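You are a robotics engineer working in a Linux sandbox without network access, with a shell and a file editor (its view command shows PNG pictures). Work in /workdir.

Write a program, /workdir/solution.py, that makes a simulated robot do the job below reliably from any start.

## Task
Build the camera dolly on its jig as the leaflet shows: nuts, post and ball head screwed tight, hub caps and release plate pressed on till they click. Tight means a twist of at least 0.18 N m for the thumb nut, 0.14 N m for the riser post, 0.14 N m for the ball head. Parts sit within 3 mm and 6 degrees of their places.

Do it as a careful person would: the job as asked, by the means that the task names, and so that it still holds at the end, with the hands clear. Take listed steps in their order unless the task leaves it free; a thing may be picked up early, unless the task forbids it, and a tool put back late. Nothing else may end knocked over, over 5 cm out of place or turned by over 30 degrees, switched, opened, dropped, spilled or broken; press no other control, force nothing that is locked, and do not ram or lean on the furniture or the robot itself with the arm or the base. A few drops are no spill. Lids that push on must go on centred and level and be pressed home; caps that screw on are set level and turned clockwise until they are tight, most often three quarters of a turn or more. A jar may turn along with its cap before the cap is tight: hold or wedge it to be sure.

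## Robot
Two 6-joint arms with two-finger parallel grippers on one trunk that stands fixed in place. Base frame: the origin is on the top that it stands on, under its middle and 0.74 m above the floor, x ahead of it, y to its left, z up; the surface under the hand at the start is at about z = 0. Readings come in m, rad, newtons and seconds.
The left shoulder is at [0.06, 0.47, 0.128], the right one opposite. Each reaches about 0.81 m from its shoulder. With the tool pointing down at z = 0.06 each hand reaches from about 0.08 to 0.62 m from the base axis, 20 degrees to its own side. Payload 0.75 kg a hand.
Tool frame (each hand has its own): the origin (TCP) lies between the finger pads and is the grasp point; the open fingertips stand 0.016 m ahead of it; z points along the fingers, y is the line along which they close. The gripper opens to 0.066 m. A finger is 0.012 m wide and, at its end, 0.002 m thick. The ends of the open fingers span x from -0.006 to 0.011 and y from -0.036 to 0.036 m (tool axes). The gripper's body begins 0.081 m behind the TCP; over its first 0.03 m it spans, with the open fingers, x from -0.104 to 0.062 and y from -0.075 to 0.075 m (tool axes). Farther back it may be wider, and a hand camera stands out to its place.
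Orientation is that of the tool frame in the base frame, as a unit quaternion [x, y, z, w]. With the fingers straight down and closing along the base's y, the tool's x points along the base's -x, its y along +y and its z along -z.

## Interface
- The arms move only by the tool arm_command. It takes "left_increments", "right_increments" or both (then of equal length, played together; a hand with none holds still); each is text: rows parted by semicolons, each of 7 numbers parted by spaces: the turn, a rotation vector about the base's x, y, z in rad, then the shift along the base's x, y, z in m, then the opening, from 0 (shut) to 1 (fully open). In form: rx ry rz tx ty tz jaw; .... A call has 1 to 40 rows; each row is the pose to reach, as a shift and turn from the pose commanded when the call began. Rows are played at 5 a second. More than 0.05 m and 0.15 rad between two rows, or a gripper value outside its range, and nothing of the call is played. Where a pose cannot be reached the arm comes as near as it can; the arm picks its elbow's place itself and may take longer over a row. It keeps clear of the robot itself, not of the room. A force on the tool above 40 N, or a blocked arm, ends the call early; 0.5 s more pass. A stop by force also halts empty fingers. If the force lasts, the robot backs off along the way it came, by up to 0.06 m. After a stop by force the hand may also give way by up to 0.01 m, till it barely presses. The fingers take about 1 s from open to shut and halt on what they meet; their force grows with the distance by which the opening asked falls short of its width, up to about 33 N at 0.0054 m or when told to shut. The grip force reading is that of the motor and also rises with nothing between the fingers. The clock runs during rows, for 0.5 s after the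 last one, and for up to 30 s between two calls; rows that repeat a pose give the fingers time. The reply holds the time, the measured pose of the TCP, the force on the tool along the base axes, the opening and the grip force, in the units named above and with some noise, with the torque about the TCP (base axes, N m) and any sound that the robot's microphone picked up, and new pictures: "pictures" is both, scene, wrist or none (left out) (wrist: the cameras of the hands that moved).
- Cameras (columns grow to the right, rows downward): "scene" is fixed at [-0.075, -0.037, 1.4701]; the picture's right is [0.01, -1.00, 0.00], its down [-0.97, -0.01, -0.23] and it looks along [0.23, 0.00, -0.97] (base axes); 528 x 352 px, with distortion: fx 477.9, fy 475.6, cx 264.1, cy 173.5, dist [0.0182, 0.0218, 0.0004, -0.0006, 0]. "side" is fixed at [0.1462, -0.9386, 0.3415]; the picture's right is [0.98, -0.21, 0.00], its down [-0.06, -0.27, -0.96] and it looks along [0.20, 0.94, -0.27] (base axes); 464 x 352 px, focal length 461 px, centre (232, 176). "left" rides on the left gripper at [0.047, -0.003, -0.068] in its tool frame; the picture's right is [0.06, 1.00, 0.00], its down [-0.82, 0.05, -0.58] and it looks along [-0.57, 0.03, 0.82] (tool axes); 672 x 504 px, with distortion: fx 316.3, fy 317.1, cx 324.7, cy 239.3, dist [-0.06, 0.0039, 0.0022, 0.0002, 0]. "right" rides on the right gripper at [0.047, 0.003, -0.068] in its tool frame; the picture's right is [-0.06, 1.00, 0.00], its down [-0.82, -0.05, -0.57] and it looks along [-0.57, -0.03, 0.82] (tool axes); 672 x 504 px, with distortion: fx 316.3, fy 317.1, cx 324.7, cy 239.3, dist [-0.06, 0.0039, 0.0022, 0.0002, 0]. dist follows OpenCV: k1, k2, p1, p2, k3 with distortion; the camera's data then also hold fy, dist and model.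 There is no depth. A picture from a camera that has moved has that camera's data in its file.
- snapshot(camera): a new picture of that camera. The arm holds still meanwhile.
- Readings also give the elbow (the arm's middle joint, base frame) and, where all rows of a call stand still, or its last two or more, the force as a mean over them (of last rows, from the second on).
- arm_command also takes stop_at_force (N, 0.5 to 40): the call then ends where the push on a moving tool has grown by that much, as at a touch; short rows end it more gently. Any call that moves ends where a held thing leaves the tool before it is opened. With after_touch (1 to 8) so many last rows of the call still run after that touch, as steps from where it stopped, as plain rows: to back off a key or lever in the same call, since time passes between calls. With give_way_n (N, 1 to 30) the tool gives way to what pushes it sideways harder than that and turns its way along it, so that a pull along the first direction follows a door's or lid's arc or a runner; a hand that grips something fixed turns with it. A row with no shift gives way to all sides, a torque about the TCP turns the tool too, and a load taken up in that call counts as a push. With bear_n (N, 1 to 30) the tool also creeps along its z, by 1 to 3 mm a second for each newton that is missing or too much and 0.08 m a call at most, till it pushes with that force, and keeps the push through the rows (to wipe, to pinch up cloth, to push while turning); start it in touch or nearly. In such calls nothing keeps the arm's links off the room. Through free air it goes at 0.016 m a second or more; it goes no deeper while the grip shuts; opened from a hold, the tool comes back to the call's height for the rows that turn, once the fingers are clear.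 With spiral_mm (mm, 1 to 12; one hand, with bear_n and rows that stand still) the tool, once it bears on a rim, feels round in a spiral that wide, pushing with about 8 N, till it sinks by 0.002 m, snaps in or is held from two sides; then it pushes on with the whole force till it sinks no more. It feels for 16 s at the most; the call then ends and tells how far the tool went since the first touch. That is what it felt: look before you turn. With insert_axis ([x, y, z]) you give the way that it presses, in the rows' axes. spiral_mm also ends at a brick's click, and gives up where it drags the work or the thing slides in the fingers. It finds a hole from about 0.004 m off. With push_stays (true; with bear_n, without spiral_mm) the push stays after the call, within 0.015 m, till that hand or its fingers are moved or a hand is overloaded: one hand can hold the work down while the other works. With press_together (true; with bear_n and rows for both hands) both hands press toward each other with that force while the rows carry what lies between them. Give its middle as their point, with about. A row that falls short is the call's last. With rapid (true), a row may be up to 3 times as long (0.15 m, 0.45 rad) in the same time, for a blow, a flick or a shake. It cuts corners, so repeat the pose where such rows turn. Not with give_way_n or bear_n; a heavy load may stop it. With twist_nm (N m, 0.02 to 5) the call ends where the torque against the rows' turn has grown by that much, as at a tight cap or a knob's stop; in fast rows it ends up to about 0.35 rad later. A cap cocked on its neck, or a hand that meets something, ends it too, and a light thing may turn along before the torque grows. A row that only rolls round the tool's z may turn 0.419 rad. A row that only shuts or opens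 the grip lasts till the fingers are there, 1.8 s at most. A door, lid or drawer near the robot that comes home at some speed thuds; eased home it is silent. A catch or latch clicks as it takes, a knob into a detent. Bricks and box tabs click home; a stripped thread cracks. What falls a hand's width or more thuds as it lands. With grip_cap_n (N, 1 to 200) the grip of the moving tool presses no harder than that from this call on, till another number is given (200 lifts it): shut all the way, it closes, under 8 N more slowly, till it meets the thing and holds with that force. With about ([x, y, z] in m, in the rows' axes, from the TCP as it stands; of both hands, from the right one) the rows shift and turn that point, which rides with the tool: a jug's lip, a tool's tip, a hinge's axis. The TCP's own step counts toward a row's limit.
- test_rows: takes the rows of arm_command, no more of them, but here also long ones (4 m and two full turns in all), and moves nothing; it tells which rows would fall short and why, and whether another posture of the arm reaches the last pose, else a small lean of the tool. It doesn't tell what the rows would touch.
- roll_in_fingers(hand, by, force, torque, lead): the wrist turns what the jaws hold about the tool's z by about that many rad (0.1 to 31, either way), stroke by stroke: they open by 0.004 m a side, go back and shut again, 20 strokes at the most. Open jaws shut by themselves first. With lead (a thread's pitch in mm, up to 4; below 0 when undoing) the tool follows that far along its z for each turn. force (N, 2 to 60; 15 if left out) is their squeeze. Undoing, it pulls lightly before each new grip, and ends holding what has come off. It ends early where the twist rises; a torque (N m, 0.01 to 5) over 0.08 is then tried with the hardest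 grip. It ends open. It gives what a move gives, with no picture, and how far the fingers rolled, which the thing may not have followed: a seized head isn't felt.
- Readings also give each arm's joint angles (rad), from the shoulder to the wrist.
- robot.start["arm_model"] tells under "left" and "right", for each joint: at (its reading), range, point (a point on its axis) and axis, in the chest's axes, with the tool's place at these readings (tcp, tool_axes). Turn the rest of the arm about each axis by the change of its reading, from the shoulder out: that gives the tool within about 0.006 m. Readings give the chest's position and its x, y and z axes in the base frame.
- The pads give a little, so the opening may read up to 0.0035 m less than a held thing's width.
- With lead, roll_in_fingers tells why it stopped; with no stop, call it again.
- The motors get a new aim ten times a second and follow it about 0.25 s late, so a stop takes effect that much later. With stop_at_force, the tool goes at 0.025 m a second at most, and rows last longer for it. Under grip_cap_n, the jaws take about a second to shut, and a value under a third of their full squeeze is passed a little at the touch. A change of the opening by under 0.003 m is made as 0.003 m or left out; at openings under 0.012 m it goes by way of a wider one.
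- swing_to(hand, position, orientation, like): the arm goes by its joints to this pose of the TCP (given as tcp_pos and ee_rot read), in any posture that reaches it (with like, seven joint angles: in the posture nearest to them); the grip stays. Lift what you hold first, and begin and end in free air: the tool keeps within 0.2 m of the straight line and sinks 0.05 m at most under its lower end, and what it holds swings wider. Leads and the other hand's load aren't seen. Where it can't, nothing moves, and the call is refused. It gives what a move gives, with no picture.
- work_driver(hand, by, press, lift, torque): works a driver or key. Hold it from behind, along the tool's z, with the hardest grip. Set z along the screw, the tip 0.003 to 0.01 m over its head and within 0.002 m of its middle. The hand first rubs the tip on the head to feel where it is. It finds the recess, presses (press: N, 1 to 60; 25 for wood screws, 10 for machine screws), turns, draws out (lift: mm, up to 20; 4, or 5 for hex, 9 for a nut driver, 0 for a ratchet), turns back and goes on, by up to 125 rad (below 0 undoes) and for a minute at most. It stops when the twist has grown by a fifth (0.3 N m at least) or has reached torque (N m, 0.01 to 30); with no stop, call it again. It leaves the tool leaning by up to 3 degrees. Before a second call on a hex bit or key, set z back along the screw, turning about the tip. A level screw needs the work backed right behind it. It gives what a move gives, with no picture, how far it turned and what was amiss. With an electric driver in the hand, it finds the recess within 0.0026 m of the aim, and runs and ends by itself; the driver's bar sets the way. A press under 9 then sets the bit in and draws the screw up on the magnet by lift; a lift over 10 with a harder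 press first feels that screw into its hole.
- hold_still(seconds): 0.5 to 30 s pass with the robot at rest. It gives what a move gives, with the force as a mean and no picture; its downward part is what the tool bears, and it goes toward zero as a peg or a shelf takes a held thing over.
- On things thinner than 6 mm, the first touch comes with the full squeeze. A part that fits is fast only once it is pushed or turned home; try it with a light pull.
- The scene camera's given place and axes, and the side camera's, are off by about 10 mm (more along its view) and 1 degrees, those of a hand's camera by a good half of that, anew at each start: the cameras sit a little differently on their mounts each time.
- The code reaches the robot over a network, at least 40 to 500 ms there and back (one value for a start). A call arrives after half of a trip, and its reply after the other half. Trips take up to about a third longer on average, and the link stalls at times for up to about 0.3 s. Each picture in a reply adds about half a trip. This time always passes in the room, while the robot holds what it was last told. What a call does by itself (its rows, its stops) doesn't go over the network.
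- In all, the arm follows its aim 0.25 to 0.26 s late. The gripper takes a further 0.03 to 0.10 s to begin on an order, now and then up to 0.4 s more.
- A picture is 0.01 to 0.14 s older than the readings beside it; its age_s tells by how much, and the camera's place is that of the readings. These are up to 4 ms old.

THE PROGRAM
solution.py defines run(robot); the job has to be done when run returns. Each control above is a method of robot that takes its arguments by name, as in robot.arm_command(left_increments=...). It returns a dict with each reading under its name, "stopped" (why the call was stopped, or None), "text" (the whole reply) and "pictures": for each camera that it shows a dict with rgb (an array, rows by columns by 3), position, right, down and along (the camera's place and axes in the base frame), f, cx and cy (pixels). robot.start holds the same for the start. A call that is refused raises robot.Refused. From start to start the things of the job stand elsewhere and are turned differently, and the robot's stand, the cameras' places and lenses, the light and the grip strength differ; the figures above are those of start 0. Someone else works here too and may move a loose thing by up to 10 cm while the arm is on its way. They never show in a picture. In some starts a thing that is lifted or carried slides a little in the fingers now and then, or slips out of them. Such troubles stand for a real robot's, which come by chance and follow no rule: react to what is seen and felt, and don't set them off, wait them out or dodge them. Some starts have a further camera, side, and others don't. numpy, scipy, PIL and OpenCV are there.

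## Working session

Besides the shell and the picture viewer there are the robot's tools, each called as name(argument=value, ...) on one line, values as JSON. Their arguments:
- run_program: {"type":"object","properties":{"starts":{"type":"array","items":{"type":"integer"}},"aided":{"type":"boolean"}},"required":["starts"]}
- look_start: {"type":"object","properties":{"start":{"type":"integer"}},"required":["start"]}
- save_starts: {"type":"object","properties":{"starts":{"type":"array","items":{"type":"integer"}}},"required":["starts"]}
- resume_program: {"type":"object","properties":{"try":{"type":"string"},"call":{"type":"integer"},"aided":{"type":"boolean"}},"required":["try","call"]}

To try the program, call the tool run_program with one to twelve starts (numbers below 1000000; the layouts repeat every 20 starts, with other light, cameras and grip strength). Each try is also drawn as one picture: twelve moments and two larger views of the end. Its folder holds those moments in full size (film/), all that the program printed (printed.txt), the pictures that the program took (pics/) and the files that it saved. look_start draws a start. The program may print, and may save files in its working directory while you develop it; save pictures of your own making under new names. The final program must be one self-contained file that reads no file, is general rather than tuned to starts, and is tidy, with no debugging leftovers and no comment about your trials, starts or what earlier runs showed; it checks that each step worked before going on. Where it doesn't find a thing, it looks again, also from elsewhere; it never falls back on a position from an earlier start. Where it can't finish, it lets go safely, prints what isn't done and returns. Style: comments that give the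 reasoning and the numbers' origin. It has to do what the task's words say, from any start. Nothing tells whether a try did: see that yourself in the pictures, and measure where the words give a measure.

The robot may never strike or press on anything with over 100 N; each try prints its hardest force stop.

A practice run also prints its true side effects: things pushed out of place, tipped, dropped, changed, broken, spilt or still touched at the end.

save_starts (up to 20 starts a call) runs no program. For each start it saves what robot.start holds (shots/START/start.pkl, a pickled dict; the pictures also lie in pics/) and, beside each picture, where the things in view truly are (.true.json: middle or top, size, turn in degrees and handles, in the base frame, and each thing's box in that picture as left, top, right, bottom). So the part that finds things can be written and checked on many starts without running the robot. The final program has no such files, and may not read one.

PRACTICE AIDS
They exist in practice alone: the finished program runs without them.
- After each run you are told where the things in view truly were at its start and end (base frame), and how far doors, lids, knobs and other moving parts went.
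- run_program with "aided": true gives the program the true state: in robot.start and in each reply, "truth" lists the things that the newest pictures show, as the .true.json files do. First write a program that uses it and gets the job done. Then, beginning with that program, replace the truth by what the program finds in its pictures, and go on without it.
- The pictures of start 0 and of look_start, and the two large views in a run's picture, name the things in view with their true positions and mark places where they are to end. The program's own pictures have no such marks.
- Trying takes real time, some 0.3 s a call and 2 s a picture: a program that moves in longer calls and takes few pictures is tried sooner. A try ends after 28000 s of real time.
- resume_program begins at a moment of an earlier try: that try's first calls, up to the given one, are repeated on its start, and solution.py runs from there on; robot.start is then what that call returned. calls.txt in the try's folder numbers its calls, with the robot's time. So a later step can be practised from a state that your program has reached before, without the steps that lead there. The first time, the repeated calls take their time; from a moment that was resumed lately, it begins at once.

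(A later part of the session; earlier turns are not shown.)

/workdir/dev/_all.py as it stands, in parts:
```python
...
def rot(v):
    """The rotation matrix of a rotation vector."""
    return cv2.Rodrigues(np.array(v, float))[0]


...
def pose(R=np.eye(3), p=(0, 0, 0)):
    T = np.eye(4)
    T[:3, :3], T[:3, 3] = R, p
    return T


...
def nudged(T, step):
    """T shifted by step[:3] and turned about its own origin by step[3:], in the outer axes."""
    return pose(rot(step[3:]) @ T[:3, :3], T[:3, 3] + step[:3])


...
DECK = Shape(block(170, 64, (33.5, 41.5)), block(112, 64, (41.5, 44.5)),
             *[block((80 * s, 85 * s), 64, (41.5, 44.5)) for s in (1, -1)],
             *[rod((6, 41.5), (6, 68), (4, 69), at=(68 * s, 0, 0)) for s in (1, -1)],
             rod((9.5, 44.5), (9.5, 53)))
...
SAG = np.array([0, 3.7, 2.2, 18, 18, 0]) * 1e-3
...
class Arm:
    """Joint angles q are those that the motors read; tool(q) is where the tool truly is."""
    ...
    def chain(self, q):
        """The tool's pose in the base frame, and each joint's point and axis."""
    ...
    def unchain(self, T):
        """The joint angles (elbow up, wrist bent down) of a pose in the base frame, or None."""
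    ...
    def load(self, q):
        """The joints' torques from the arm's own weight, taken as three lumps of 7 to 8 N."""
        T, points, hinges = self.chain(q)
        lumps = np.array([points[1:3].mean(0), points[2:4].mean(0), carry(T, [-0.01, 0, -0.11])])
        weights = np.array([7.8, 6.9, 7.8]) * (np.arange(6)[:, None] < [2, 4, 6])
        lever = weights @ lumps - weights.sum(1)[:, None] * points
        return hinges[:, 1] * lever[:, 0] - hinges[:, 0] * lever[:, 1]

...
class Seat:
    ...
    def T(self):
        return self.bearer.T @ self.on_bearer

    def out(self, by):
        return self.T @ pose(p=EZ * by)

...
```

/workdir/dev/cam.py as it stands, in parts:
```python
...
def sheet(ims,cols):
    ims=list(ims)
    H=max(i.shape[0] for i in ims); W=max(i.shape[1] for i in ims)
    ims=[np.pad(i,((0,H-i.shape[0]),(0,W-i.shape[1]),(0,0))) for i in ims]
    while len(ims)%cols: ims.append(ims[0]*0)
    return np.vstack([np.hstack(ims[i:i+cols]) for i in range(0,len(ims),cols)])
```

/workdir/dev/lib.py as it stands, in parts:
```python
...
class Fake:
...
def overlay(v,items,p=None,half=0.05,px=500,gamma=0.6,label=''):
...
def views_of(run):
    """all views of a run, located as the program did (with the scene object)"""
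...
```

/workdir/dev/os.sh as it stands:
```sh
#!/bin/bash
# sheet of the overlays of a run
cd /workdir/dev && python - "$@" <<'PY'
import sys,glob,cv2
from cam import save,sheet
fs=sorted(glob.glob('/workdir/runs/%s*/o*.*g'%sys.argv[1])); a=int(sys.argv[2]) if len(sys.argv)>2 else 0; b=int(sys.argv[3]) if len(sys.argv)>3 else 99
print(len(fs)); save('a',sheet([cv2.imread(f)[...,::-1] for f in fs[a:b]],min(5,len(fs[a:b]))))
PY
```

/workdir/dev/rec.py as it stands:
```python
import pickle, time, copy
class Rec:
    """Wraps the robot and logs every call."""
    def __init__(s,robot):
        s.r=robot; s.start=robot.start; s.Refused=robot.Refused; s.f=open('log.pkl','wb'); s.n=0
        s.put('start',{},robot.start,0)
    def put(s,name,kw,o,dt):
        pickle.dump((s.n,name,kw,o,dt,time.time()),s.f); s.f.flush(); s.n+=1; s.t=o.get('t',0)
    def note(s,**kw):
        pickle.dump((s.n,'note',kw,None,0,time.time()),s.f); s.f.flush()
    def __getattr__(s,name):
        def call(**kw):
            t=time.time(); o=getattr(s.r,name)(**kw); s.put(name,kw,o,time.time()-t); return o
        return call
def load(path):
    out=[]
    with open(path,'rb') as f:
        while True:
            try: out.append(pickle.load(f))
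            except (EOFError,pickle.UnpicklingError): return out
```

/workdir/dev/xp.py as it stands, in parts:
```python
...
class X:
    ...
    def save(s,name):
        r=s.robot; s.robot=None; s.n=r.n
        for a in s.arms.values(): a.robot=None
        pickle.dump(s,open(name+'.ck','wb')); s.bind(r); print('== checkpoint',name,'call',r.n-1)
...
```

```bash
cd /workdir/dev; cat > k2.py <<'E'
from lib import *
import sys
np.set_printoptions(precision=1)
run=sys.argv[1]; a,b=int(sys.argv[2]),int(sys.argv[3])
log=load(glob.glob('/workdir/runs/'+run+'*/log.pkl')[0]); A={h:Arm(Fake(log[0][3]),h) for h in ('left','right')}; last={}
for n,name,kw,o,dt,tm in log:
    if o is not None: O=o; K=kw; continue
    if 'aim' not in kw: continue
    h=kw['arm']; arm=A[h]; q,aim=kw['q'],kw['aim']; T,P,H=arm.chain(q); J=np.r_[np.cross(H,T[:3,3]-P).T,H.T]
    tau=-J.T@np.r_[O[h+'_contact_force'],O[h+'_moment']]
    if h in last and a<=n-1<b:
        rows=len(K[h+'_increments'].split(';'))
        print(n-1,h[0],'%2dr'%rows,'dq',np.clip((q-last[h][0])*1e3,-99,99),'e',(aim-q+SAG*arm.load(q))*1e3,'tau',np.array2string(tau,precision=2),'L',arm.load(q)[1:5])
    last[h]=q,aim
E
python k2.py 015_start6 17 70
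```

```text
17 l 40r dq [ 99.0  99.0 -99.0 -99.0  99.0 -99.0] e [  3.7  20.6 -11.2  -2.9   5.3  -4.4] tau [ 0.26 -0.83 -2.53  0.10 -1.30 -0.03] L [ 5.9  3.3 -0.0  0.1]
18 l  7r dq [ 15.2  99.0 -27.9 -33.3 -35.9 -99.0] e [  1.2  20.4  14.0  -1.6 -12.9   0.6] tau [-0.27  1.07  1.03 -0.11  0.14  0.00] L [ 6.3  3.2 -0.0  0.1]
19 l  3r dq [  0.3  42.7  38.9   0.1 -82.4   0.0] e [-0.5 17.5 14.4 -1.5 -7.5 -3.0] tau [-0.20  1.33  1.32 -0.11  0.24 -0.03] L [ 6.4  3.1 -0.0  0.1]
20 l  4r dq [  0.0  23.6  21.2  -2.0 -43.7   0.0] e [-0.9 17.8 13.2  0.5 -7.7 -2.5] tau [-0.03  0.96  1.02 -0.01  0.17  0.01] L [ 6.4  3.0 -0.0  0.1]
21 l  4r dq [ 0.0  0.1  0.6 -1.0 -2.3  0.0] e [-0.0 -0.1 -0.6  1.0  2.3  0.0] tau [ 0.09  0.26 -0.05  0.03 -0.13  0.02] L [ 6.4  3.0 -0.0  0.1]
22 l  4r dq [ -0.0 -41.6 -39.5   1.0  75.2  -2.0] e [  0.3 -19.8  -7.8  -0.7   7.0   1.5] tau [-0.23 -2.33 -1.78 -0.06 -0.11 -0.02] L [ 6.4  3.2 -0.0  0.1]
23 l 14r dq [ 99.0  99.0 -99.0   0.3  99.0 -99.0] e [ -0.9 -13.2  24.0   1.3 -15.3  -4.8] tau [ 0.09  1.10  2.33  0.02  1.84 -0.03] L [ 8.1  3.4 -0.0  0.1]
24 l  6r dq [  2.1 -13.9  99.0  -5.3 -91.8   1.0] e [  0.8 -19.2   4.8  -1.1  -1.5   2.8] tau [-0.32  0.54  2.91 -0.13  2.61  0.01] L [ 8.1  3.4 -0.0  0.1]
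25 l  5r dq [ 0.9  4.9 -0.0 -2.7  0.4  4.0] e [-5.0 20.6  4.9  0.2 -2.0  3.2] tau [-0.13  0.66  1.04 -0.09  0.59  0.02] L [ 8.1  3.4 -0.0  0.1]
26 l  5r dq [ -2.5   1.5 -12.0   4.8   2.3   0.0] e [-3.1 17.3 13.9 -3.1 -2.7  1.8] tau [ 0.42 -0.40 -0.12  0.17  0.09  0.07] L [ 8.1  3.4 -0.0  0.1]
27 l  5r dq [-0.4 -2.4  2.4 -2.2  3.6 -5.0] e [-1.9 17.1 14.4 -1.8 -6.0  5.4] tau [-0.35  1.04  1.06 -0.08  0.43  0.02] L [ 8.1  3.4 -0.0  0.1]
28 l  5r dq [  0.6 -13.5  23.4  -1.8 -13.9   1.0] e [-1.6 29.1 -7.3  0.3  6.5  5.4] tau [0.15 0.67 0.88 0.03 0.41 0.04] L [ 8.1  3.4 -0.0  0.1]
29 l 12r dq [  1.9  11.7  79.7  -0.0 -96.1   0.0] e [-0.3 26.4 12.1  2.0 -3.2 -0.0] tau [0.04 6.15 4.62 0.12 1.02 0.04] L [ 8.1  3.4 -0.0  0.1]
30 l  4r dq [ 0.5  0.1 -0.2  0.2  0.8  0.0] e [-0.5 -0.1  0.2 -0.2 -0.8  0.0] tau [ 0.50 -1.35 -1.30  0.18 -0.46  0.01] L [ 8.1  3.4 -0.0  0.1]
31 l  7r dq [  0.3 -19.6 -99.0   0.1  99.0  -1.0] e [  1.0 -26.1   4.0   0.0   1.1  -0.0] tau [-0.57 -2.06 -1.18 -0.24  0.04 -0.02] L [ 8.1  3.4 -0.0  0.1]
32 l 14r dq [-99.0 -99.0  99.0   9.9 -99.0 -99.0] e [ -2.9 -21.3  20.2  -1.0  -3.6  -0.4] tau [ 0.07  0.32  1.96  0.01  0.89 -0.02] L [ 3.2  3.3 -0.1  0.0]
33 r 33r dq [ 51.9  99.0 -99.0 -99.0  99.0 -99.0] e [ 0.8 15.2 12.3 -1.2 -6.6 -1.3] tau [-0.21  0.87  1.00 -0.18  0.17 -0.04] L [5.6 3.1 0.0 0.1]
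34 r  3r dq [  4.1  45.2  35.8  -6.5 -76.6   0.0] e [  0.6  18.2  12.6  -0.5 -10.1  -2.6] tau [ 0.19  1.29  1.30  0.04  0.21 -0.04] L [5.7 3.0 0.0 0.1]
35 r  4r dq [  0.0  30.8  15.1  -0.8 -41.4  -3.0] e [ -2.6  14.6  17.1   4.6 -15.5   0.2] tau [ 0.03  1.07  1.02 -0.03  0.11 -0.03] L [5.7 2.9 0.0 0.1]
36 r  4r dq [-0.3  0.5  0.6 -0.1  0.2  0.0] e [ 0.3 -0.5 -0.6  0.1 -0.2  0.0] tau [ 0.28 -0.10 -0.89 -0.03 -0.44 -0.08] L [5.7 2.9 0.0 0.1]
37 r  4r dq [ -0.8 -43.2 -42.4   2.5  81.6   0.0] e [  0.5 -22.1  -4.3  -2.6   5.4  -0.3] tau [ 0.11 -1.51 -1.03  0.05  0.07  0.00] L [5.7 3.1 0.0 0.1]
38 r 29r dq [ 99.0  99.0 -99.0   1.3  99.0 -99.0] e [  1.6 -17.4   2.3  -0.3   0.4  -1.5] tau [ 0.33 -0.31  2.08  0.11  2.03 -0.02] L [ 7.7  3.4 -0.0  0.1]
39 r  3r dq [  0.7  17.0  20.4  -4.7 -23.1  -8.0] e [ 2.0 21.2  4.3 -1.7 -2.3 -3.4] tau [ 0.55 -0.58 -0.81  0.20 -0.46 -0.00] L [ 7.7  3.4 -0.0  0.1]
40 r  5r dq [ 3.4 -1.0  0.3  1.2 -3.2  1.0] e [ 1.3 22.2  4.0  2.7  1.0  7.6] tau [-0.14  0.77  0.50 -0.02 -0.03  0.01] L [ 7.7  3.4 -0.0  0.1]
41 r  5r dq [-3.5  2.9 -9.6  1.8  6.5  6.0] e [ 3.4 18.7 10.1  0.7 -2.5  2.4] tau [0.17 0.72 0.76 0.08 0.24 0.01] L [ 7.8  3.4 -0.0  0.1]
42 r 11r dq [ -0.7  15.0  72.1   1.8 -94.4  -4.0] e [ 0.0 28.0  4.9 -2.9  1.8  2.6] tau [-0.24  7.04  4.95 -0.11  0.69 -0.01] L [ 7.8  3.4 -0.0  0.1]
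43 r  4r dq [-0.3  1.1  0.9  0.6 -1.7  0.0] e [ 0.3 -1.1 -0.9 -0.6  1.7  0.0] tau [ 0.07 -0.51 -0.43  0.09 -0.13  0.01] L [ 7.8  3.4 -0.0  0.1]
44 r  7r dq [ -0.8 -35.6 -99.0   1.7  99.0   0.0] e [  0.1 -15.2 -10.6  -1.9   9.0   0.4] tau [ 0.17 -1.34 -0.82  0.09  0.03  0.01] L [ 7.7  3.5 -0.0  0.1]
45 r 12r dq [-99.0 -99.0  99.0  -3.3 -99.0 -99.0] e [ -6.7 -19.1  13.8  -1.3  -3.6  -8.7] tau [0.13 0.04 1.47 0.06 0.82 0.01] L [ 3.5  3.3 -0.1  0.0]
46 l  5r dq [ -7.5  99.0  99.0 -99.0 -99.0 -99.0] e [-0.0  8.8 14.2 -2.0 -3.4 -1.9] tau [-0.21  0.88  1.30  0.01  0.18 -0.01] L [3.6 2.9 0.0 0.0]
47 l 22r dq [-99.0  -5.7 -15.8  99.0   1.5  99.0] e [  0.4 -13.5  -4.1  -1.2   1.7   6.4] tau [-0.14 -1.06 -0.76 -0.02  0.17  0.03] L [ 3.7  3.0 -0.0  0.1]
48 l  3r dq [ 16.5   8.1  99.0 -16.2 -99.0  19.0] e [-3.0 10.0 14.3  3.1 -9.3 -2.9] tau [ 0.02  0.66  1.16  0.00  0.25 -0.01] L [3.6 2.8 0.0 0.1]
49 l  4r dq [ -7.6  41.0  21.4   6.7 -66.5 -14.0] e [-3.4 12.7  9.5  2.4 -3.0 -0.9] tau [-0.17  0.78  0.92 -0.05  0.07  0.00] L [3.6 2.7 0.0 0.1]
50 l  4r dq [-1.1  0.6  1.1  2.0 -3.6 -4.0] e [ 1.1 -0.6 -1.1 -2.0  3.6  4.0] tau [ 0.17  0.28  0.38  0.06 -0.05 -0.03] L [3.7 2.7 0.0 0.1]
51 l  4r dq [  1.5 -69.4 -42.8   0.2  99.0   4.0] e [ -1.2 -12.1  -8.7  -0.6   7.2  -2.9] tau [-0.35 -1.09 -1.49 -0.22 -0.23 -0.01] L [3.5 2.9 0.0 0.1]
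52 l 24r dq [ 99.0  99.0 -99.0  -6.2  99.0  99.0] e [  6.3  24.7 -15.8  -0.7   8.2   4.5] tau [ 0.31 -1.82 -3.24  0.14 -2.36 -0.01] L [ 8.0  3.3  0.1 -0.1]
53 l  3r dq [ 13.9  44.9 -47.2 -29.0  35.4  11.0] e [  3.7  28.1 -19.6  -0.7  12.6   3.9] tau [ 0.32 -1.72 -3.31  0.02 -2.59 -0.01] L [ 8.1  3.3  0.1 -0.1]
54 l  4r dq [ -0.1 -13.0  33.2  -0.0 -31.8   0.0] e [ 0.0 17.6 10.9  0.1 -6.4  2.0] tau [ 0.00  6.45  4.88  0.15  1.37 -0.06] L [ 8.1  3.3  0.1 -0.1]
55 l 16r dq [  0.3  -1.4  18.4   0.1 -13.3   1.0] e [ -0.3 -22.3   8.3   0.3  -7.5   5.5] tau [0.48 0.49 2.01 0.26 1.81 0.03] L [ 8.1  3.3  0.1 -0.1]
56 l  1r dq [-1.3 -4.6  9.9  0.3 -8.9  2.0] e [ 1.2 12.3  8.9 -0.3 -4.3 -0.7] tau [-0.14  2.36  1.24  0.01 -0.02  0.04] L [ 8.1  3.3  0.1 -0.1]
57 l  1r dq [0.0 0.0 0.0 0.0 0.0 0.0] e [ 1.2 12.3  8.9 -0.3 -4.3 -0.7] tau [-0.21  2.97  2.33 -0.02  0.73 -0.01] L [ 8.1  3.3  0.1 -0.1]
58 l 14r dq [  0.6  -0.9   5.5  -3.8  -2.0 -99.0] e [  0.6  13.1   3.4   2.4  -2.6 -13.0] tau [ 0.34 -2.46 -2.86 -0.02 -1.50 -0.01] L [ 8.1  3.3  0.0 -0.1]
59 l  4r dq [ 0.3  0.4 -1.7  0.1  3.0 -4.0] e [-0.3 -0.4  1.7 -0.1 -3.1  4.0] tau [-0.07 -0.94 -1.27 -0.06 -0.71  0.02] L [ 8.1  3.3  0.0 -0.1]
60 l 15r dq [-1.0 -0.0 -1.3  1.7  2.7 99.0] e [ 0.7 -0.4  3.1 -1.2 -5.8 11.0] tau [ 0.54 -0.79 -0.38  0.15  0.07  0.02] L [ 8.1  3.3  0.0 -0.1]
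61 l  2r dq [-10.6 -29.8  49.6  30.8 -52.0  14.0] e [ -2.9 -18.3   4.6   3.1  -0.3   3.0] tau [0.05 1.34 3.25 0.06 2.51 0.01] L [ 8.0  3.3  0.0 -0.1]
62 l  4r dq [-0.1  0.0  0.3 -0.0 -0.7  2.0] e [ 0.1 -0.0 -0.3  0.0  0.7 -2.0] tau [-0.73  0.11 -0.07 -0.27 -0.11 -0.00] L [ 8.0  3.3  0.0 -0.1]
63 l 15r dq [ -1.8  -0.2   2.0   0.1  -2.9 -99.0] e [  1.9   0.1  -2.3  -0.6   3.6 -13.0] tau [-0.22  2.43  3.36 -0.03  1.99 -0.02] L [ 8.0  3.3 -0.0 -0.1]
64 l  4r dq [ 0.9 -3.1  6.0 -0.7 -5.5 -6.0] e [-0.9  3.1 -6.0  0.7  5.6  6.0] tau [-0.48  0.01  1.08 -0.09  1.13  0.04] L [ 8.0  3.3 -0.0 -0.1]
65 l 15r dq [ 0.4 -0.6 -1.1 -1.9  4.2 99.0] e [-1.3  3.7 -4.9  3.1  1.3 11.0] tau [ 0.34  0.04  0.87  0.16  0.78 -0.01] L [ 8.0  3.3  0.0 -0.1]
66 l  1r dq [  5.2  12.6 -18.5  -0.6  12.2  12.0] e [ 0.4 21.3 -3.4  6.2 -0.6  5.0] tau [ 0.56 -1.66 -3.13  0.20 -2.25  0.04] L [ 8.0  3.3  0.0 -0.1]
67 l  4r dq [-1.4  0.3  0.1 -4.8 -0.1  2.0] e [ 1.4 -0.3 -0.1  4.8  0.1 -2.0] tau [ 0.83  0.79  2.17  0.35  1.78 -0.03] L [ 8.0  3.3  0.0 -0.1]
68 l 15r dq [ -0.5  -0.9   3.0  -0.2  -4.5 -99.0] e [  1.9   0.5  -3.1   4.5   4.6 -13.0] tau [ 0.29  0.48  1.82  0.16  1.58 -0.01] L [ 8.0  3.3  0.0 -0.1]
69 l  4r dq [ 0.4 -0.1  0.1  1.1  0.2 -4.0] e [-0.4  0.1 -0.1 -1.1 -0.2  4.0] tau [ 0.47 -0.23  0.91  0.25  1.09  0.03] L [ 8.0  3.3  0.0 -0.1]
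```

```bash
cd /workdir; cut -c1-150 runs/015_start0/trace.txt | grep -v "spot\| view " | head -42; echo; cut -c1-150 runs/015_start18/trace.txt | grep -v "spot\| view " | sed -n 30,100p
```

```text
[16 66]   deck 0.61 1610 [-0.17  0.04  0.01  0.48  0.37  1.30]
[16 66] == checkpoint c00 call 16
[16 66] plan axle 0 0.7 right pick 0.2 slack 5.0 tilt 15 [ 117.87 -225.02   19.02] None
[17 94]   track axle 0.84 0.84 [ 0.24  0.11 -0.15 -2.51  0.12 -0.90] tilt 0.1
[19 97]    arrive [1.70 1.65 1.85]
[20 98]    arrive [1.19 1.66 1.94]
[21 100]    arrive [0.51 0.84 0.45]
[22 101]   grabbed w 21.1 of 22.0 [ 1.36  1.50  0.61  1.77 -1.93  2.79] [-0.40 -1.00  0.00]
[24 106]   track axle 0.69 0.69 [ -0.11  -0.61  -1.35 -13.87  -3.72  -0.82] tilt 1.0
[24 106]    grip [ 0.67  0.21  1.21  3.66 13.90 -0.39]
[24 106]   deck 0.63 160 [-0.23  0.24  0.02  0.32  0.84 -1.85]
[25 108]    arrive [-0.72  0.21 -4.18]
[26 110]    arrive [-0.85  1.39 -3.15]
[27 112]    arrive [-0.14  0.54 -1.70]
[28 114]    arrive [ 0.01 -0.68 -1.24]
[29 115]   lined [ 0.71 32.78  5.78] [1.60 2.50 3.40]
[30 118]   pushed [ 1.58  2.38 19.90] [ 2.00  2.30 13.70]
[31 122]   stirred [ 0.60  0.45 21.82] [-3.60 -4.00 -3.50]
[32 123]   pushed [ 1.19 -0.29 28.41] [ 2.80  4.10 10.80]
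[34 126]   deck 0.62 407 [ 0.26  0.34  0.03  0.32  2.04 -7.95]
[34 126]   track axle 0.80 0.80 [  0.12  -0.79  -0.08 -25.57  10.80  -2.99] tilt 0.1
[34 126] mounted axle [ 0.60 -0.30  0.18] False
[34 126] == checkpoint c01 call 34
[34 126] plan axle 0 1.9 left pick 0.9 slack 5.0 tilt 15 [34.86 64.07 18.91] None
[36 136]   track axle 0.77 0.77 [ 0.07  0.24  0.04  4.72 -0.02 -2.39] tilt 0.1
[38 139]    arrive [-0.70  0.44 -0.41]
[39 140]   grabbed w 21.1 of 22.0 [-0.19 -0.41 -0.02  0.05  1.32  3.65] [ 1.70 -0.70  0.60]
[41 146]   track axle 0.71 0.71 [ 0.11  0.11  0.18  3.94  5.91 -1.12] tilt 0.6
[41 146]    grip [-0.05  0.27 -0.28  6.03  3.90 -0.43]
[41 146]   deck 0.27 382 [ -0.28   1.17   0.04   0.27   2.08 -20.00]
[42 148]    arrive [-0.91 -0.37  0.83]
[43 149]    arrive [ 0.06 -2.14 -0.11]
[44 151]    arrive [-0.72  0.90  0.12]
[45 152]    arrive [0.09 0.85 0.32]
[46 154]   lined [ 1.26 30.54  2.40] [ 1.00 -0.10  4.60]
[47 157]   pushed [ 3.39 13.06 28.87] [-1.90  9.10 29.40]
[48 161]   stirred [ 3.62 13.57 38.46] [1.20 0.30 7.70]
[50 164]   track axle 0.54 0.67 [  -0.37   -4.06    5.78 -175.42    7.92  -10.63] tilt 10.1
[50 164]    grip [  -0.88    0.37   -0.82   13.53 -171.66    7.92]
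[50 164]   deck 0.45 414 [ -0.57   1.20   0.06   0.38   2.19 -13.24]
[51 167]    arrive [-0.18 -0.66 -0.85]
[52 169]    arrive [-0.99 -0.62 -1.80]

[39 148]    arrive [-0.27  0.31 -0.78]
[40 149]   grabbed w 21.1 of 22.0 [-0.37  0.62 -1.29 -2.00 -0.66  2.42] [ 7.40 -3.50  3.30]
[42 155]   track axle 0.77 0.77 [ 0.22 -0.45  0.35  0.26  6.62 -2.17] tilt 0.4
[42 155]    grip [-0.47  0.35 -0.35  6.63  0.36  2.14]
[42 155]   deck 0.65 370 [ 0.55  0.25 -0.01 -1.18  0.62 15.01]
[43 156]    arrive [ 0.53 -0.40  1.14]
[44 158]    arrive [-1.38  0.01 -2.03]
[45 159]    arrive [-0.17 -0.25 -3.00]
[46 161]    arrive [-0.08  0.90 -0.59]
[47 163]   lined [ 0.36 28.95  4.12] [ 1.40 -2.80  1.50]
[48 165]   pushed [ 0.40 -0.12  3.36] [ 2.50 -5.40 11.30]
[50 169]   deck 0.69 451 [ 0.55  0.28 -0.03 -0.93  0.36 15.50]
[50 169]   track axle 0.81 0.81 [ 0.05 -0.56 -0.87 -1.05 19.74  1.89] tilt 1.3
[50 169] mounted axle [ 0.82 -0.96  1.28] False
[50 169] == checkpoint c02 call 50
[50 169] plan thumb nut 0 3.3 right pick 0.0 slack 5.0 tilt 0 [ -12.05 -357.40   18.03] None
[52 176]    twin 38.3 22.5
[52 176]   track thumb nut 0.72 0.72 [  0.05   0.43   1.24  29.20 -60.52   4.69] tilt 3.8
[54 179]    arrive [-0.35  0.28 -1.04]
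[55 180]   grabbed w 26.2 of 28.0 [ 0.02  0.74 -1.19  0.44  1.69 -2.90] [-2.30 -0.90 -0.10]
[58 192]   track thumb nut 0.72 0.72 [  0.94   0.14   0.82  18.93 -61.25  -4.21] tilt 6.7
[58 192]    grip [-0.30  0.12 -0.74  1.12 64.18  2.47]
[58 192]   deck 0.59 282 [ 0.34  0.23 -0.01 -1.03  0.45 13.91]
[59 193]    arrive [ 0.78 -0.44  0.51]
[60 195]    arrive [ 1.16 -1.26  1.30]
[61 197]    arrive [0.20 0.01 0.05]
[61 197]   lined [ 0.18 14.54 65.36] [ 9.10 11.20  1.30]
[62 198]   pushed [ 0.59  7.57 66.78] [ 9.20 11.20  2.60]
[64 203]   stroke -2.54 to 2.94 twist 0.03 out 6.7 None [ 9.00  9.10 -0.40]
[67 209]    regrip friction 0.02 [-0.19  0.04  0.84  5.02 -0.13  4.77] [-7.10 -9.10 -2.20]
[68 211]    w 27.5 [-0.76 -0.07  3.92] [ 0.50  1.40 -1.60]
[69 215]   stroke -2.96 to 2.94 twist 0.05 out 5.8 None [-6.00 -6.40 -5.60]
[72 222]    regrip friction 0.01 [-0.04 -0.79 -4.05 -4.68  4.14  2.17] [2.00 2.40 2.80]
[73 223]    w 27.5 [-0.32 -1.48 -6.37] [ 0.60  0.00 -1.40]
[74 227]   stroke -2.95 to 2.94 twist 0.04 out 4.8 None [7.20 8.80 4.10]
[77 233]    regrip friction -0.03 [ 0.55  0.23  4.42  5.98 -3.15  0.29] [ 2.20  1.70 -2.60]
[78 235]    w 21.8 [ 1.07  1.03 15.91] [-4.90 -4.70 -1.00]
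[78 235] TROUBLE the thumb nut came off its stud
[81 244] plan thumb nut 0 5.4 right pick 2.1 slack 5.0 tilt 44 [65.67  7.68 61.38] None
[83 257]    twin 15.1 10.6
[83 257]   track thumb nut 0.57 0.63 [   1.72   -7.44    6.18 -274.38  -18.36   69.59] tilt 29.2
[83 257] plan thumb nut 0 4.3 right pick 1.0 slack 5.0 tilt 29 [67.56  1.86 68.68] None
[84 260]    twin 60.5 48.8
[84 260]   track thumb nut 0.85 0.85 [   1.23   -2.73    0.64 -243.27 -104.20    5.75] tilt 14.1
[84 260] plan thumb nut 0 3.9 right pick 0.7 slack 5.0 tilt 14 [68.12  0.71 70.00] None
[85 266]    twin 49.2 18.6
[85 266]   track thumb nut 0.78 0.78 [   1.36   -3.21   -0.46 -177.48  -95.50    5.74] tilt 2.6
[85 266] plan thumb nut 0 4.7 right pick 1.4 slack 5.0 tilt 3 [68.83 -1.27 69.74] None
[86 269]    twin 50.5 32.3
[86 269]   track thumb nut 0.79 0.79 [ -0.64   0.32   0.77  -4.18 -48.15  21.16] tilt 3.1
[88 272]    arrive [ 0.66 -0.18 -0.10]
[89 274]   grabbed w 27.2 of 28.0 [ 0.58  0.37 -0.36  4.72 -2.43  0.81] [-8.10 -8.00  0.70]
[90 274]   pushed [ 1.40  5.81 59.25] [-7.50 -7.60  0.00]
[92 278]   stroke 0.08 to 2.94 twist 0.04 out 5.4 None [-0.10  0.10  0.00]
[95 285]    regrip friction -0.01 [ 0.33 -0.84  1.67  4.80 -3.69  3.61] [-7.90 -9.80 -2.00]
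[96 287]    w 27.5 [ 0.35 -1.24  5.69] [ 2.30  1.70 -0.80]
[97 290]   stroke -2.96 to 2.94 twist 0.01 out 4.4 None [-7.70 -8.60 -5.60]
[100 297]    regrip friction 0.01 [ 0.06 -1.20 -3.40 -5.92  4.94  3.61] [-2.70 -3.10  0.20]
[101 299]    w 26.9 [-0.31 -1.97  0.29] [-8.00 -9.50 -5.70]
[102 303]   stroke -2.96 to 2.94 twist 0.05 out 3.5 None [ 0.70  2.80 -1.00]
[105 309]    regrip friction 0.04 [-0.71 -1.39 -3.17 -7.04  3.85  0.72] [3.00 2.50 2.80]
[106 310]    w 27.5 [-1.26 -2.81 -5.66] [-1.40 -1.50  0.00]
[107 314]   stroke -2.95 to 2.93 twist 0.05 out 2.5 None [-0.10  0.60 -3.00]
[110 320]    regrip friction 0.00 [ 1.72  1.42 -0.24  7.09 -8.08  2.60] [-7.60 -9.90 -2.30]
[111 321]    w 26.9 [ 2.13  0.94 -0.03] [1.50 1.50 0.00]
[112 324]    stop stopped in row 5 (right hand): the held thing left the tool; the commanded pose is now the measured one
[113 325]   stroke -2.96 to -1.19 twist 0.00 out 2.3 stopped in row 5 (right hand): the held thing left the tool; the commanded pose is now the measur
[116 330]    regrip friction 0.24 [-0.17 -0.57 -3.27 -2.35  0.16  0.91] [-6.60 -9.60 -0.40]
[117 331]    w 26.2 [-0.15 -0.13 -2.65] [6.10 7.50 4.40]
[118 332]    tighten -2.906 lag 0.005 twist 0.06
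[119 333]    tighten -2.864 lag 0.008 twist 0.07
```

```bash
cd /workdir/dev; cat > k3.py <<'E'
from lib import *
import sys
np.set_printoptions(precision=1)
def samples(run):
    log=load(glob.glob('/workdir/runs/'+run+'*/log.pkl')[0]); A={h:Arm(Fake(log[0][3]),h) for h in ('left','right')}; last={}; out=[]
    for n,name,kw,o,dt,tm in log:
        if o is not None: O=o; K=kw; continue
        if 'aim' not in kw: continue
        h=kw['arm']; arm=A[h]; q,aim=kw['q'],kw['aim']
        R=np.array([[float(x) for x in r.split()] for r in K[h+'_increments'].split(';')])[:,:6]; R=np.c_[R[:,3:],R[:,:3]]
        E=arm.chain(aim)[0]; S=pose(rot(-R[-1,3:])@E[:3,:3],E[:3,3]-R[-1,:3])
        aims=[arm.unchain(nudged(S,r)) for r in [np.zeros(6),*R]]
        if h in last and all(a is not None for a in aims) and not O['stopped']:
            aims=np.unwrap(np.array(aims),axis=0); d=np.diff(aims,axis=0); d=d[np.abs(d).max(1)>1e-4]
            if len(d)>=2: out.append(dict(n=n-1,h=h,e=aim-q,L=arm.load(q),d=d,dq=q-last[h],F=np.array(O[h+'_contact_force']),w=O[h+'_gripper_width'],g=O[h+'_finger_force'],pic=bool(O.get('pictures')),q=q))
        last[h]=q
    return out
if __name__=='__main__':
  for j in range(5):
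    print('joint',j)
    for run in sys.argv[1:]:
      S=samples(run)
      for h in ('left','right'):
        s=[x for x in S if x['h']==h and (x['pic'] or x['g']<5) and abs(x['d'][-1,j])>0.002 and x['d'][-1,j]*x['d'][-2,j]>0 and abs(x['dq'][j])>0.015 and x['dq'][j]*x['d'][-1,j]>0]
        if len(s)<8: continue
        sg=np.array([np.sign(x['d'][-1,j]) for x in s]); L=np.array([x['L'][j] for x in s]); e=np.array([x['e'][j] for x in s])+SAG[j]*L; v=np.array([min(abs(x['d'][-1,j]),0.07) for x in s])/0.07
        X=np.c_[sg,np.ones(len(s)),sg*v]
        if j==1: X=np.c_[X,sg*(L-6),L-6]
        c=np.linalg.lstsq(X,e,rcond=None)[0]; print('  ',run,h[0],len(s),'F,off,speed,(F/L,sag)',c*1e3,'res %.1f'%((e-X@c).std()*1e3))
E
python k3.py 015_start0 015_start6 015_start18
```

```text
joint 0
   015_start0 l 17 F,off,speed,(F/L,sag) [ 2.5 -0.6  3.7] res 0.9
   015_start6 l 17 F,off,speed,(F/L,sag) [ 2.3  0.3 -0.7] res 2.5
   015_start18 r 17 F,off,speed,(F/L,sag) [1.3 0.1 7.8] res 2.2
joint 1
   015_start0 l 32 F,off,speed,(F/L,sag) [17.7 -0.1  3.1  1.2 -0.3] res 3.2
   015_start0 r 11 F,off,speed,(F/L,sag) [19.4  0.9  0.3  3.4  1.7] res 1.9
   015_start6 l 28 F,off,speed,(F/L,sag) [17.4 -1.0  1.0  1.5  0.0] res 4.1
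   015_start6 r 11 F,off,speed,(F/L,sag) [17.0  1.8  4.0  3.5  2.7] res 2.0
   015_start18 l 8 F,off,speed,(F/L,sag) [17.1  0.9 -0.0  1.9  1.7] res 3.2
   015_start18 r 33 F,off,speed,(F/L,sag) [13.6  1.7 12.5  2.3  0.6] res 6.6
joint 2
   015_start0 l 41 F,off,speed,(F/L,sag) [4.3 3.8 5.0] res 5.6
   015_start0 r 8 F,off,speed,(F/L,sag) [5.2 1.4 3.2] res 2.9
   015_start6 l 41 F,off,speed,(F/L,sag) [7.5 2.6 4.8] res 8.8
   015_start6 r 10 F,off,speed,(F/L,sag) [8.9 1.2 3.3] res 4.1
   015_start18 l 9 F,off,speed,(F/L,sag) [4.8 1.0 2.3] res 4.3
   015_start18 r 37 F,off,speed,(F/L,sag) [-3.5 -2.6 24.6] res 12.6
joint 3
   015_start0 l 21 F,off,speed,(F/L,sag) [ 2.9  0.2 -1.3] res 2.6
   015_start6 l 18 F,off,speed,(F/L,sag) [ 0.9 -0.1  2.0] res 2.3
   015_start18 r 18 F,off,speed,(F/L,sag) [ 1.9  0.4 -0.3] res 2.4
joint 4
   015_start0 l 44 F,off,speed,(F/L,sag) [ 1.7 -2.1  3.2] res 4.4
   015_start0 r 11 F,off,speed,(F/L,sag) [ 2.8  1.9 -2.1] res 4.4
   015_start6 l 39 F,off,speed,(F/L,sag) [ 4.3 -1.2  2.9] res 5.2
   015_start6 r 10 F,off,speed,(F/L,sag) [ 3.0 -1.1  5.7] res 5.5
   015_start18 l 9 F,off,speed,(F/L,sag) [1.9 1.4 3.2] res 3.5
   015_start18 r 37 F,off,speed,(F/L,sag) [-1.3  3.2 13.9] res 7.8
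```

```bash
cd /workdir; dev/os.sh 015_start0 1 21; cut -c1-150 runs/015_start0/trace.txt | grep -v "spot\| view " | sed -n 43,75p
```

```text
39
[53 170]    arrive [-0.89 -0.31 -1.01]
[54 172]    arrive [-0.18  0.66  0.13]
[54 172]   lined [ 0.71 30.63  2.62] [ 0.60 -1.20  2.70]
[55 175]   pushed [ 3.65  7.00 19.36] [ 1.00 -2.50 11.00]
[56 179]   stirred [ 7.10  4.59 25.64] [ 2.60 -5.00  4.90]
[57 180]   track axle 0.39 0.39 [ -1.76   0.19   1.04  -7.02   2.43 -48.41] tilt 0.7
[57 180] TROUBLE the axle in the fingers cannot be made out
[59 186]   track axle 0.33 0.52 [   1.75    2.14   14.12 -418.40  -26.31   48.82] tilt 33.7
[59 186]    grip [   5.25    0.21   -2.82  -31.57 -590.04  -25.02]
[61 191]   down [-1.45 -0.90  0.50  4.05  3.46 -0.71] [ 1.50 -5.00 13.50]
[63 195]   track axle 0.76 0.76 [ -2.55   0.37  -0.70   4.74   5.55 -23.85] tilt 0.4
[63 195] plan axle 0 0.1 left pick 0.1 slack 5.0 tilt 0 [102.49 115.33  18.30] None
[64 197]   track axle 0.89 0.89 [ 0.04  0.19  0.57 -5.48 -4.33  0.01] tilt 0.1
[66 200]    arrive [-0.31 -0.34 -0.93]
[67 201]   grabbed w 21.1 of 22.0 [-0.76 -0.14 -2.14  2.48  3.21 -2.36] [-1.30  2.00  0.50]
[69 207]   track axle 0.76 0.76 [ 0.23 -0.29  1.46 -9.18  3.62  1.51] tilt 0.6
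[69 207]    grip [-0.08  0.30 -1.49  3.49 -9.24 -1.46]
[69 207]   deck 0.62 277 [ 0.16  1.27  0.08  0.45  2.05 -4.46]
[70 209]    arrive [-0.86  0.89 -1.39]
[71 210]    arrive [-0.80 -1.01 -1.79]
[72 212]    arrive [-0.14  0.54 -1.54]
[73 213]    arrive [0.71 0.24 0.15]
[74 215]   lined [ 0.50 30.17  2.72] [ 1.10 -1.00  1.60]
[75 218]   pushed [ 0.44 -0.54  1.41] [ 1.20 -2.80  7.80]
[77 221]   deck 0.76 469 [-0.30  1.26  0.13  0.26  2.05 -0.50]
[77 221]   track axle 0.79 0.79 [ -0.37  -0.04  -0.44 -14.57   9.89  -3.22] tilt 1.1
[77 221] mounted axle [ 0.24 -1.04  1.07] False
[77 221] == checkpoint c02 call 77
[77 221] plan thumb nut 0 0.6 left pick 0.0 slack 5.0 tilt 0 [-126.99  230.83   17.99] None
[78 226]    twin 46.6 28.1
[78 226]   track thumb nut 0.75 0.75 [ -0.16   0.24   1.18 -41.56  -9.14  14.25] tilt 2.4
[80 228]    arrive [-0.27  0.51 -0.52]
[81 230]   grabbed w 26.4 of 28.0 [-0.61  0.51 -0.70 -1.80  1.36 -1.43] [ 0.20 -1.20  0.00]
```

View /workdir/v/a.png

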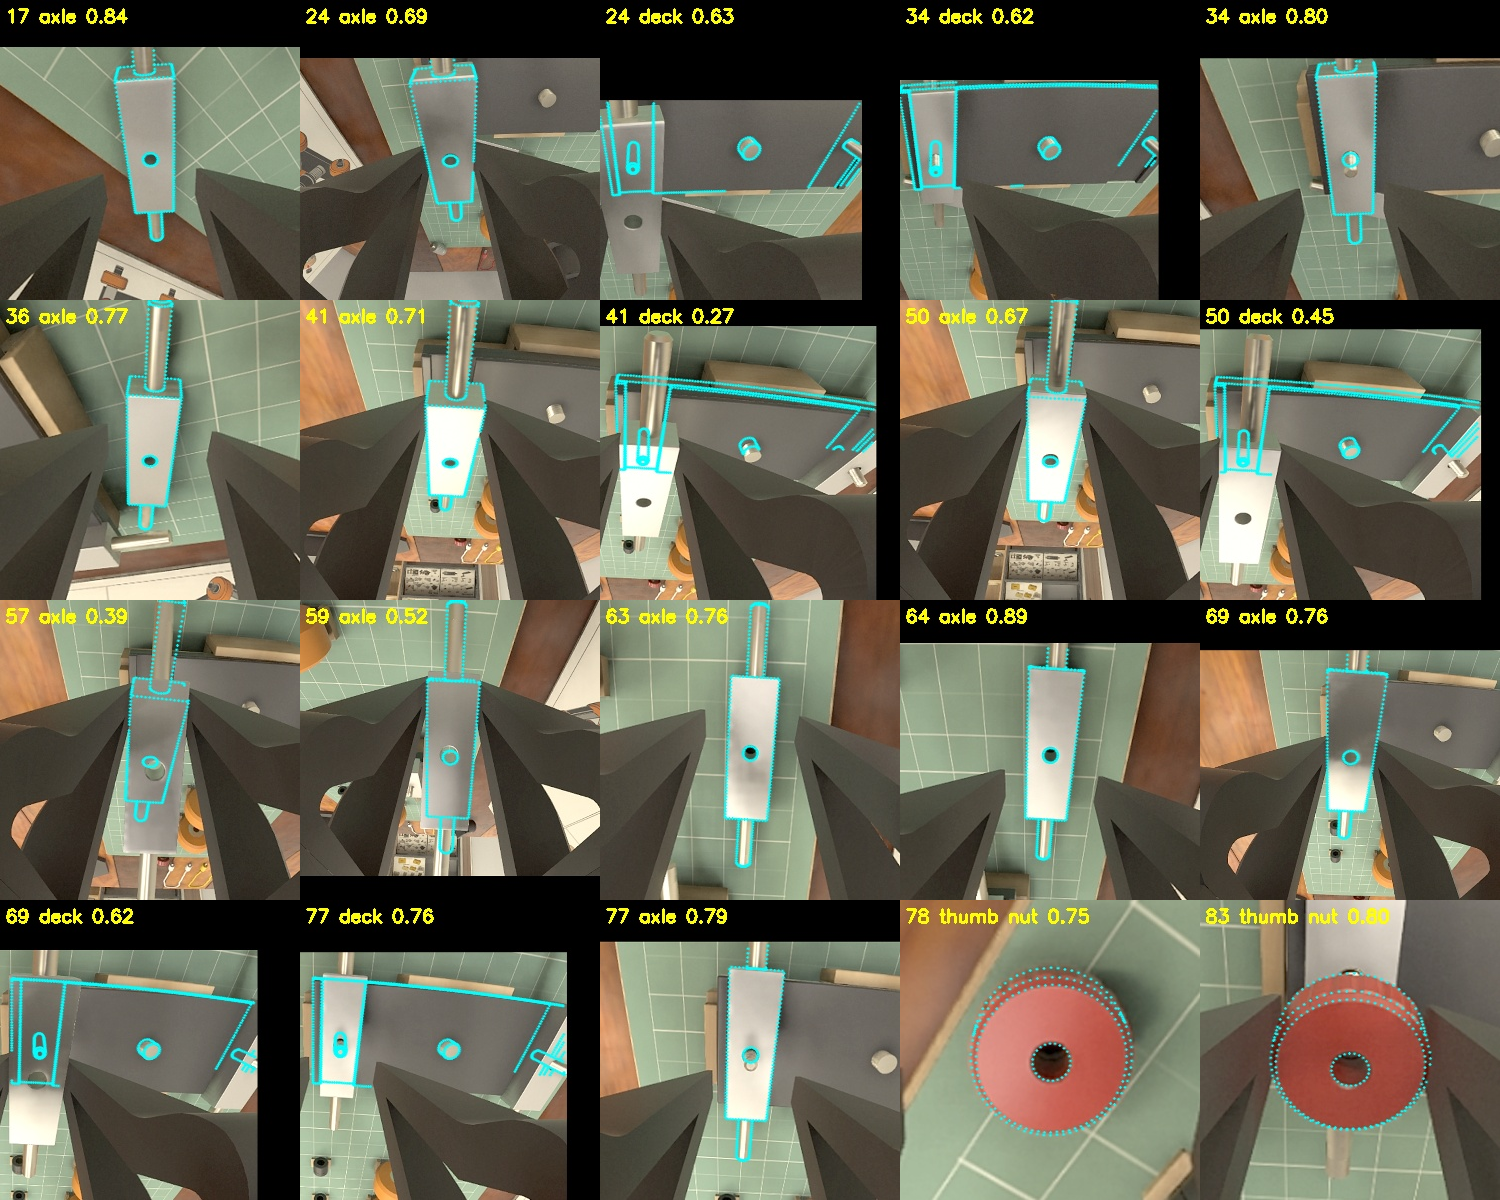

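```bash
cd /workdir; grep " view " runs/015_start0/trace.txt | cut -c1-120 | sed -n 1,60p; cd dev; cat > n2.py <<'E'
from lib import *
s,V=views_of('015_start0')
ims=[overlay(V[n],[(DECK,np.eye(4))],label=n) for n in (41,50,24,69)]
save('a',sheet(ims,2))
E
python n2.py
```

```text
[0 0]    view left 2143 True [ 10.16 -29.35  -4.40  31.51 -54.57  22.53]
[1 1]    view right 2118 True [-25.71 -23.22  -0.91  15.33  25.22 -44.31]
[5 15]    view left 2328 True [-12.68   0.79  -3.62   8.23  -7.91   3.16]
[6 17]    view left 2242 True [-0.84 -3.09 -0.34 -0.46  0.68  0.62]
[7 22]    view left 2003 True [ 1.27 -0.03  0.54  1.04 -1.28  0.33]
[8 24]    view left 2072 True [-0.05 -0.13  0.25  1.10 -1.18  0.60]
[9 31]    view left 2392 True [ 0.22 -0.47 -0.04  1.92  0.31 -3.34]
[10 38]    view left 2828 True [-0.21  0.01  0.31 -0.72 -1.79  0.74]
[11 46]    view right 2390 True [-14.85  -2.89  -4.69  22.09   4.55   2.11]
[12 48]    view right 2426 True [-0.06 -0.28  0.12  1.05 -0.07  1.51]
[13 53]    view right 2023 True [ 0.45 -0.33  0.33  2.36  1.64 -0.17]
[14 56]    view right 2281 True [ 0.20 -0.28  0.07  2.03 -1.35 -0.16]
[15 62]    view right 2590 True [ 0.08  0.28  0.08 -0.42 -0.66 -2.10]
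[16 66]    view right 2807 True [ 0.11  0.04 -0.15  0.39  1.00 -0.11]
[17 94]    view right 1566 True [ 0.31 -0.48 -0.35  1.12 -1.63  0.12]
[24 106]    view right 1650 True [ 0.22  0.16 -0.04  0.32  1.21 -0.83]
[34 126]    view right 1816 True [-0.09  0.29 -0.11  0.56 -0.70  1.08]
[36 136]    view left 2276 True [-0.46 -0.04 -0.39  1.49 -0.60 -0.05]
[41 146]    view left 1834 True [-0.22  0.21 -0.12 -1.35 -0.34  0.99]
[50 164]    view left 1663 True [-0.11  0.20 -0.01 -0.24 -0.63  1.41]
[57 180]    view left 2357 True [-0.03  0.20 -0.17  0.26  0.87  0.42]
[59 186]    view left 2222 True [-0.21  0.18  0.13  1.25 -0.92 -0.05]
[63 195]    view left 1648 True [ 0.04  0.04  0.15  0.51 -0.16  1.03]
[64 197]    view left 1818 True [-0.16  0.09 -0.19  0.72  0.42  0.72]
[69 207]    view left 2327 True [-0.02  0.17  0.16 -0.88  0.96  0.18]
[77 221]    view left 2853 True [ 0.10 -0.06 -0.11 -0.41  1.11  0.45]
[78 226]    view left 2724 True [-0.16  0.17 -0.18  0.20  0.75 -1.28]
[83 236]    view left 2631 True [ 0.38 -0.06  0.08 -0.06  1.17  0.78]
[134 329]    view left 2147 True [ 0.23  0.07 -0.27  0.70  1.75  0.17]
[135 335]    view left 2003 True [-0.13 -0.08 -0.02 -0.02  0.81 -0.24]
[156 359]    view left 2235 True [ 0.11  0.01 -0.12  0.08  1.47  0.07]
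[157 365]    view left 1750 True [-0.09  0.07 -0.06 -0.77  0.82  2.92]
[179 390]    view left 2139 True [ 0.36  0.05 -0.11 -0.01  0.69  2.00]
[180 396]    view left 1738 True [-0.11  0.05  0.06  0.40 -0.23 -0.55]
[194 416]    view left 2431 True [ 0.06 -0.05  0.02 -0.15  0.10  0.16]
[195 422]    view left 1754 True [ 0.02  0.08 -0.03 -0.44  0.35  2.88]
[212 445]    view left 2419 True [ 0.10  0.09  0.01 -0.01  0.86  1.19]
[213 451]    view left 1952 True [ 0.04 -0.04 -0.16  0.20  1.11  1.18]
[227 470]    view left 2397 True [ 0.24  0.12  0.15 -0.07 -0.33  1.09]
```

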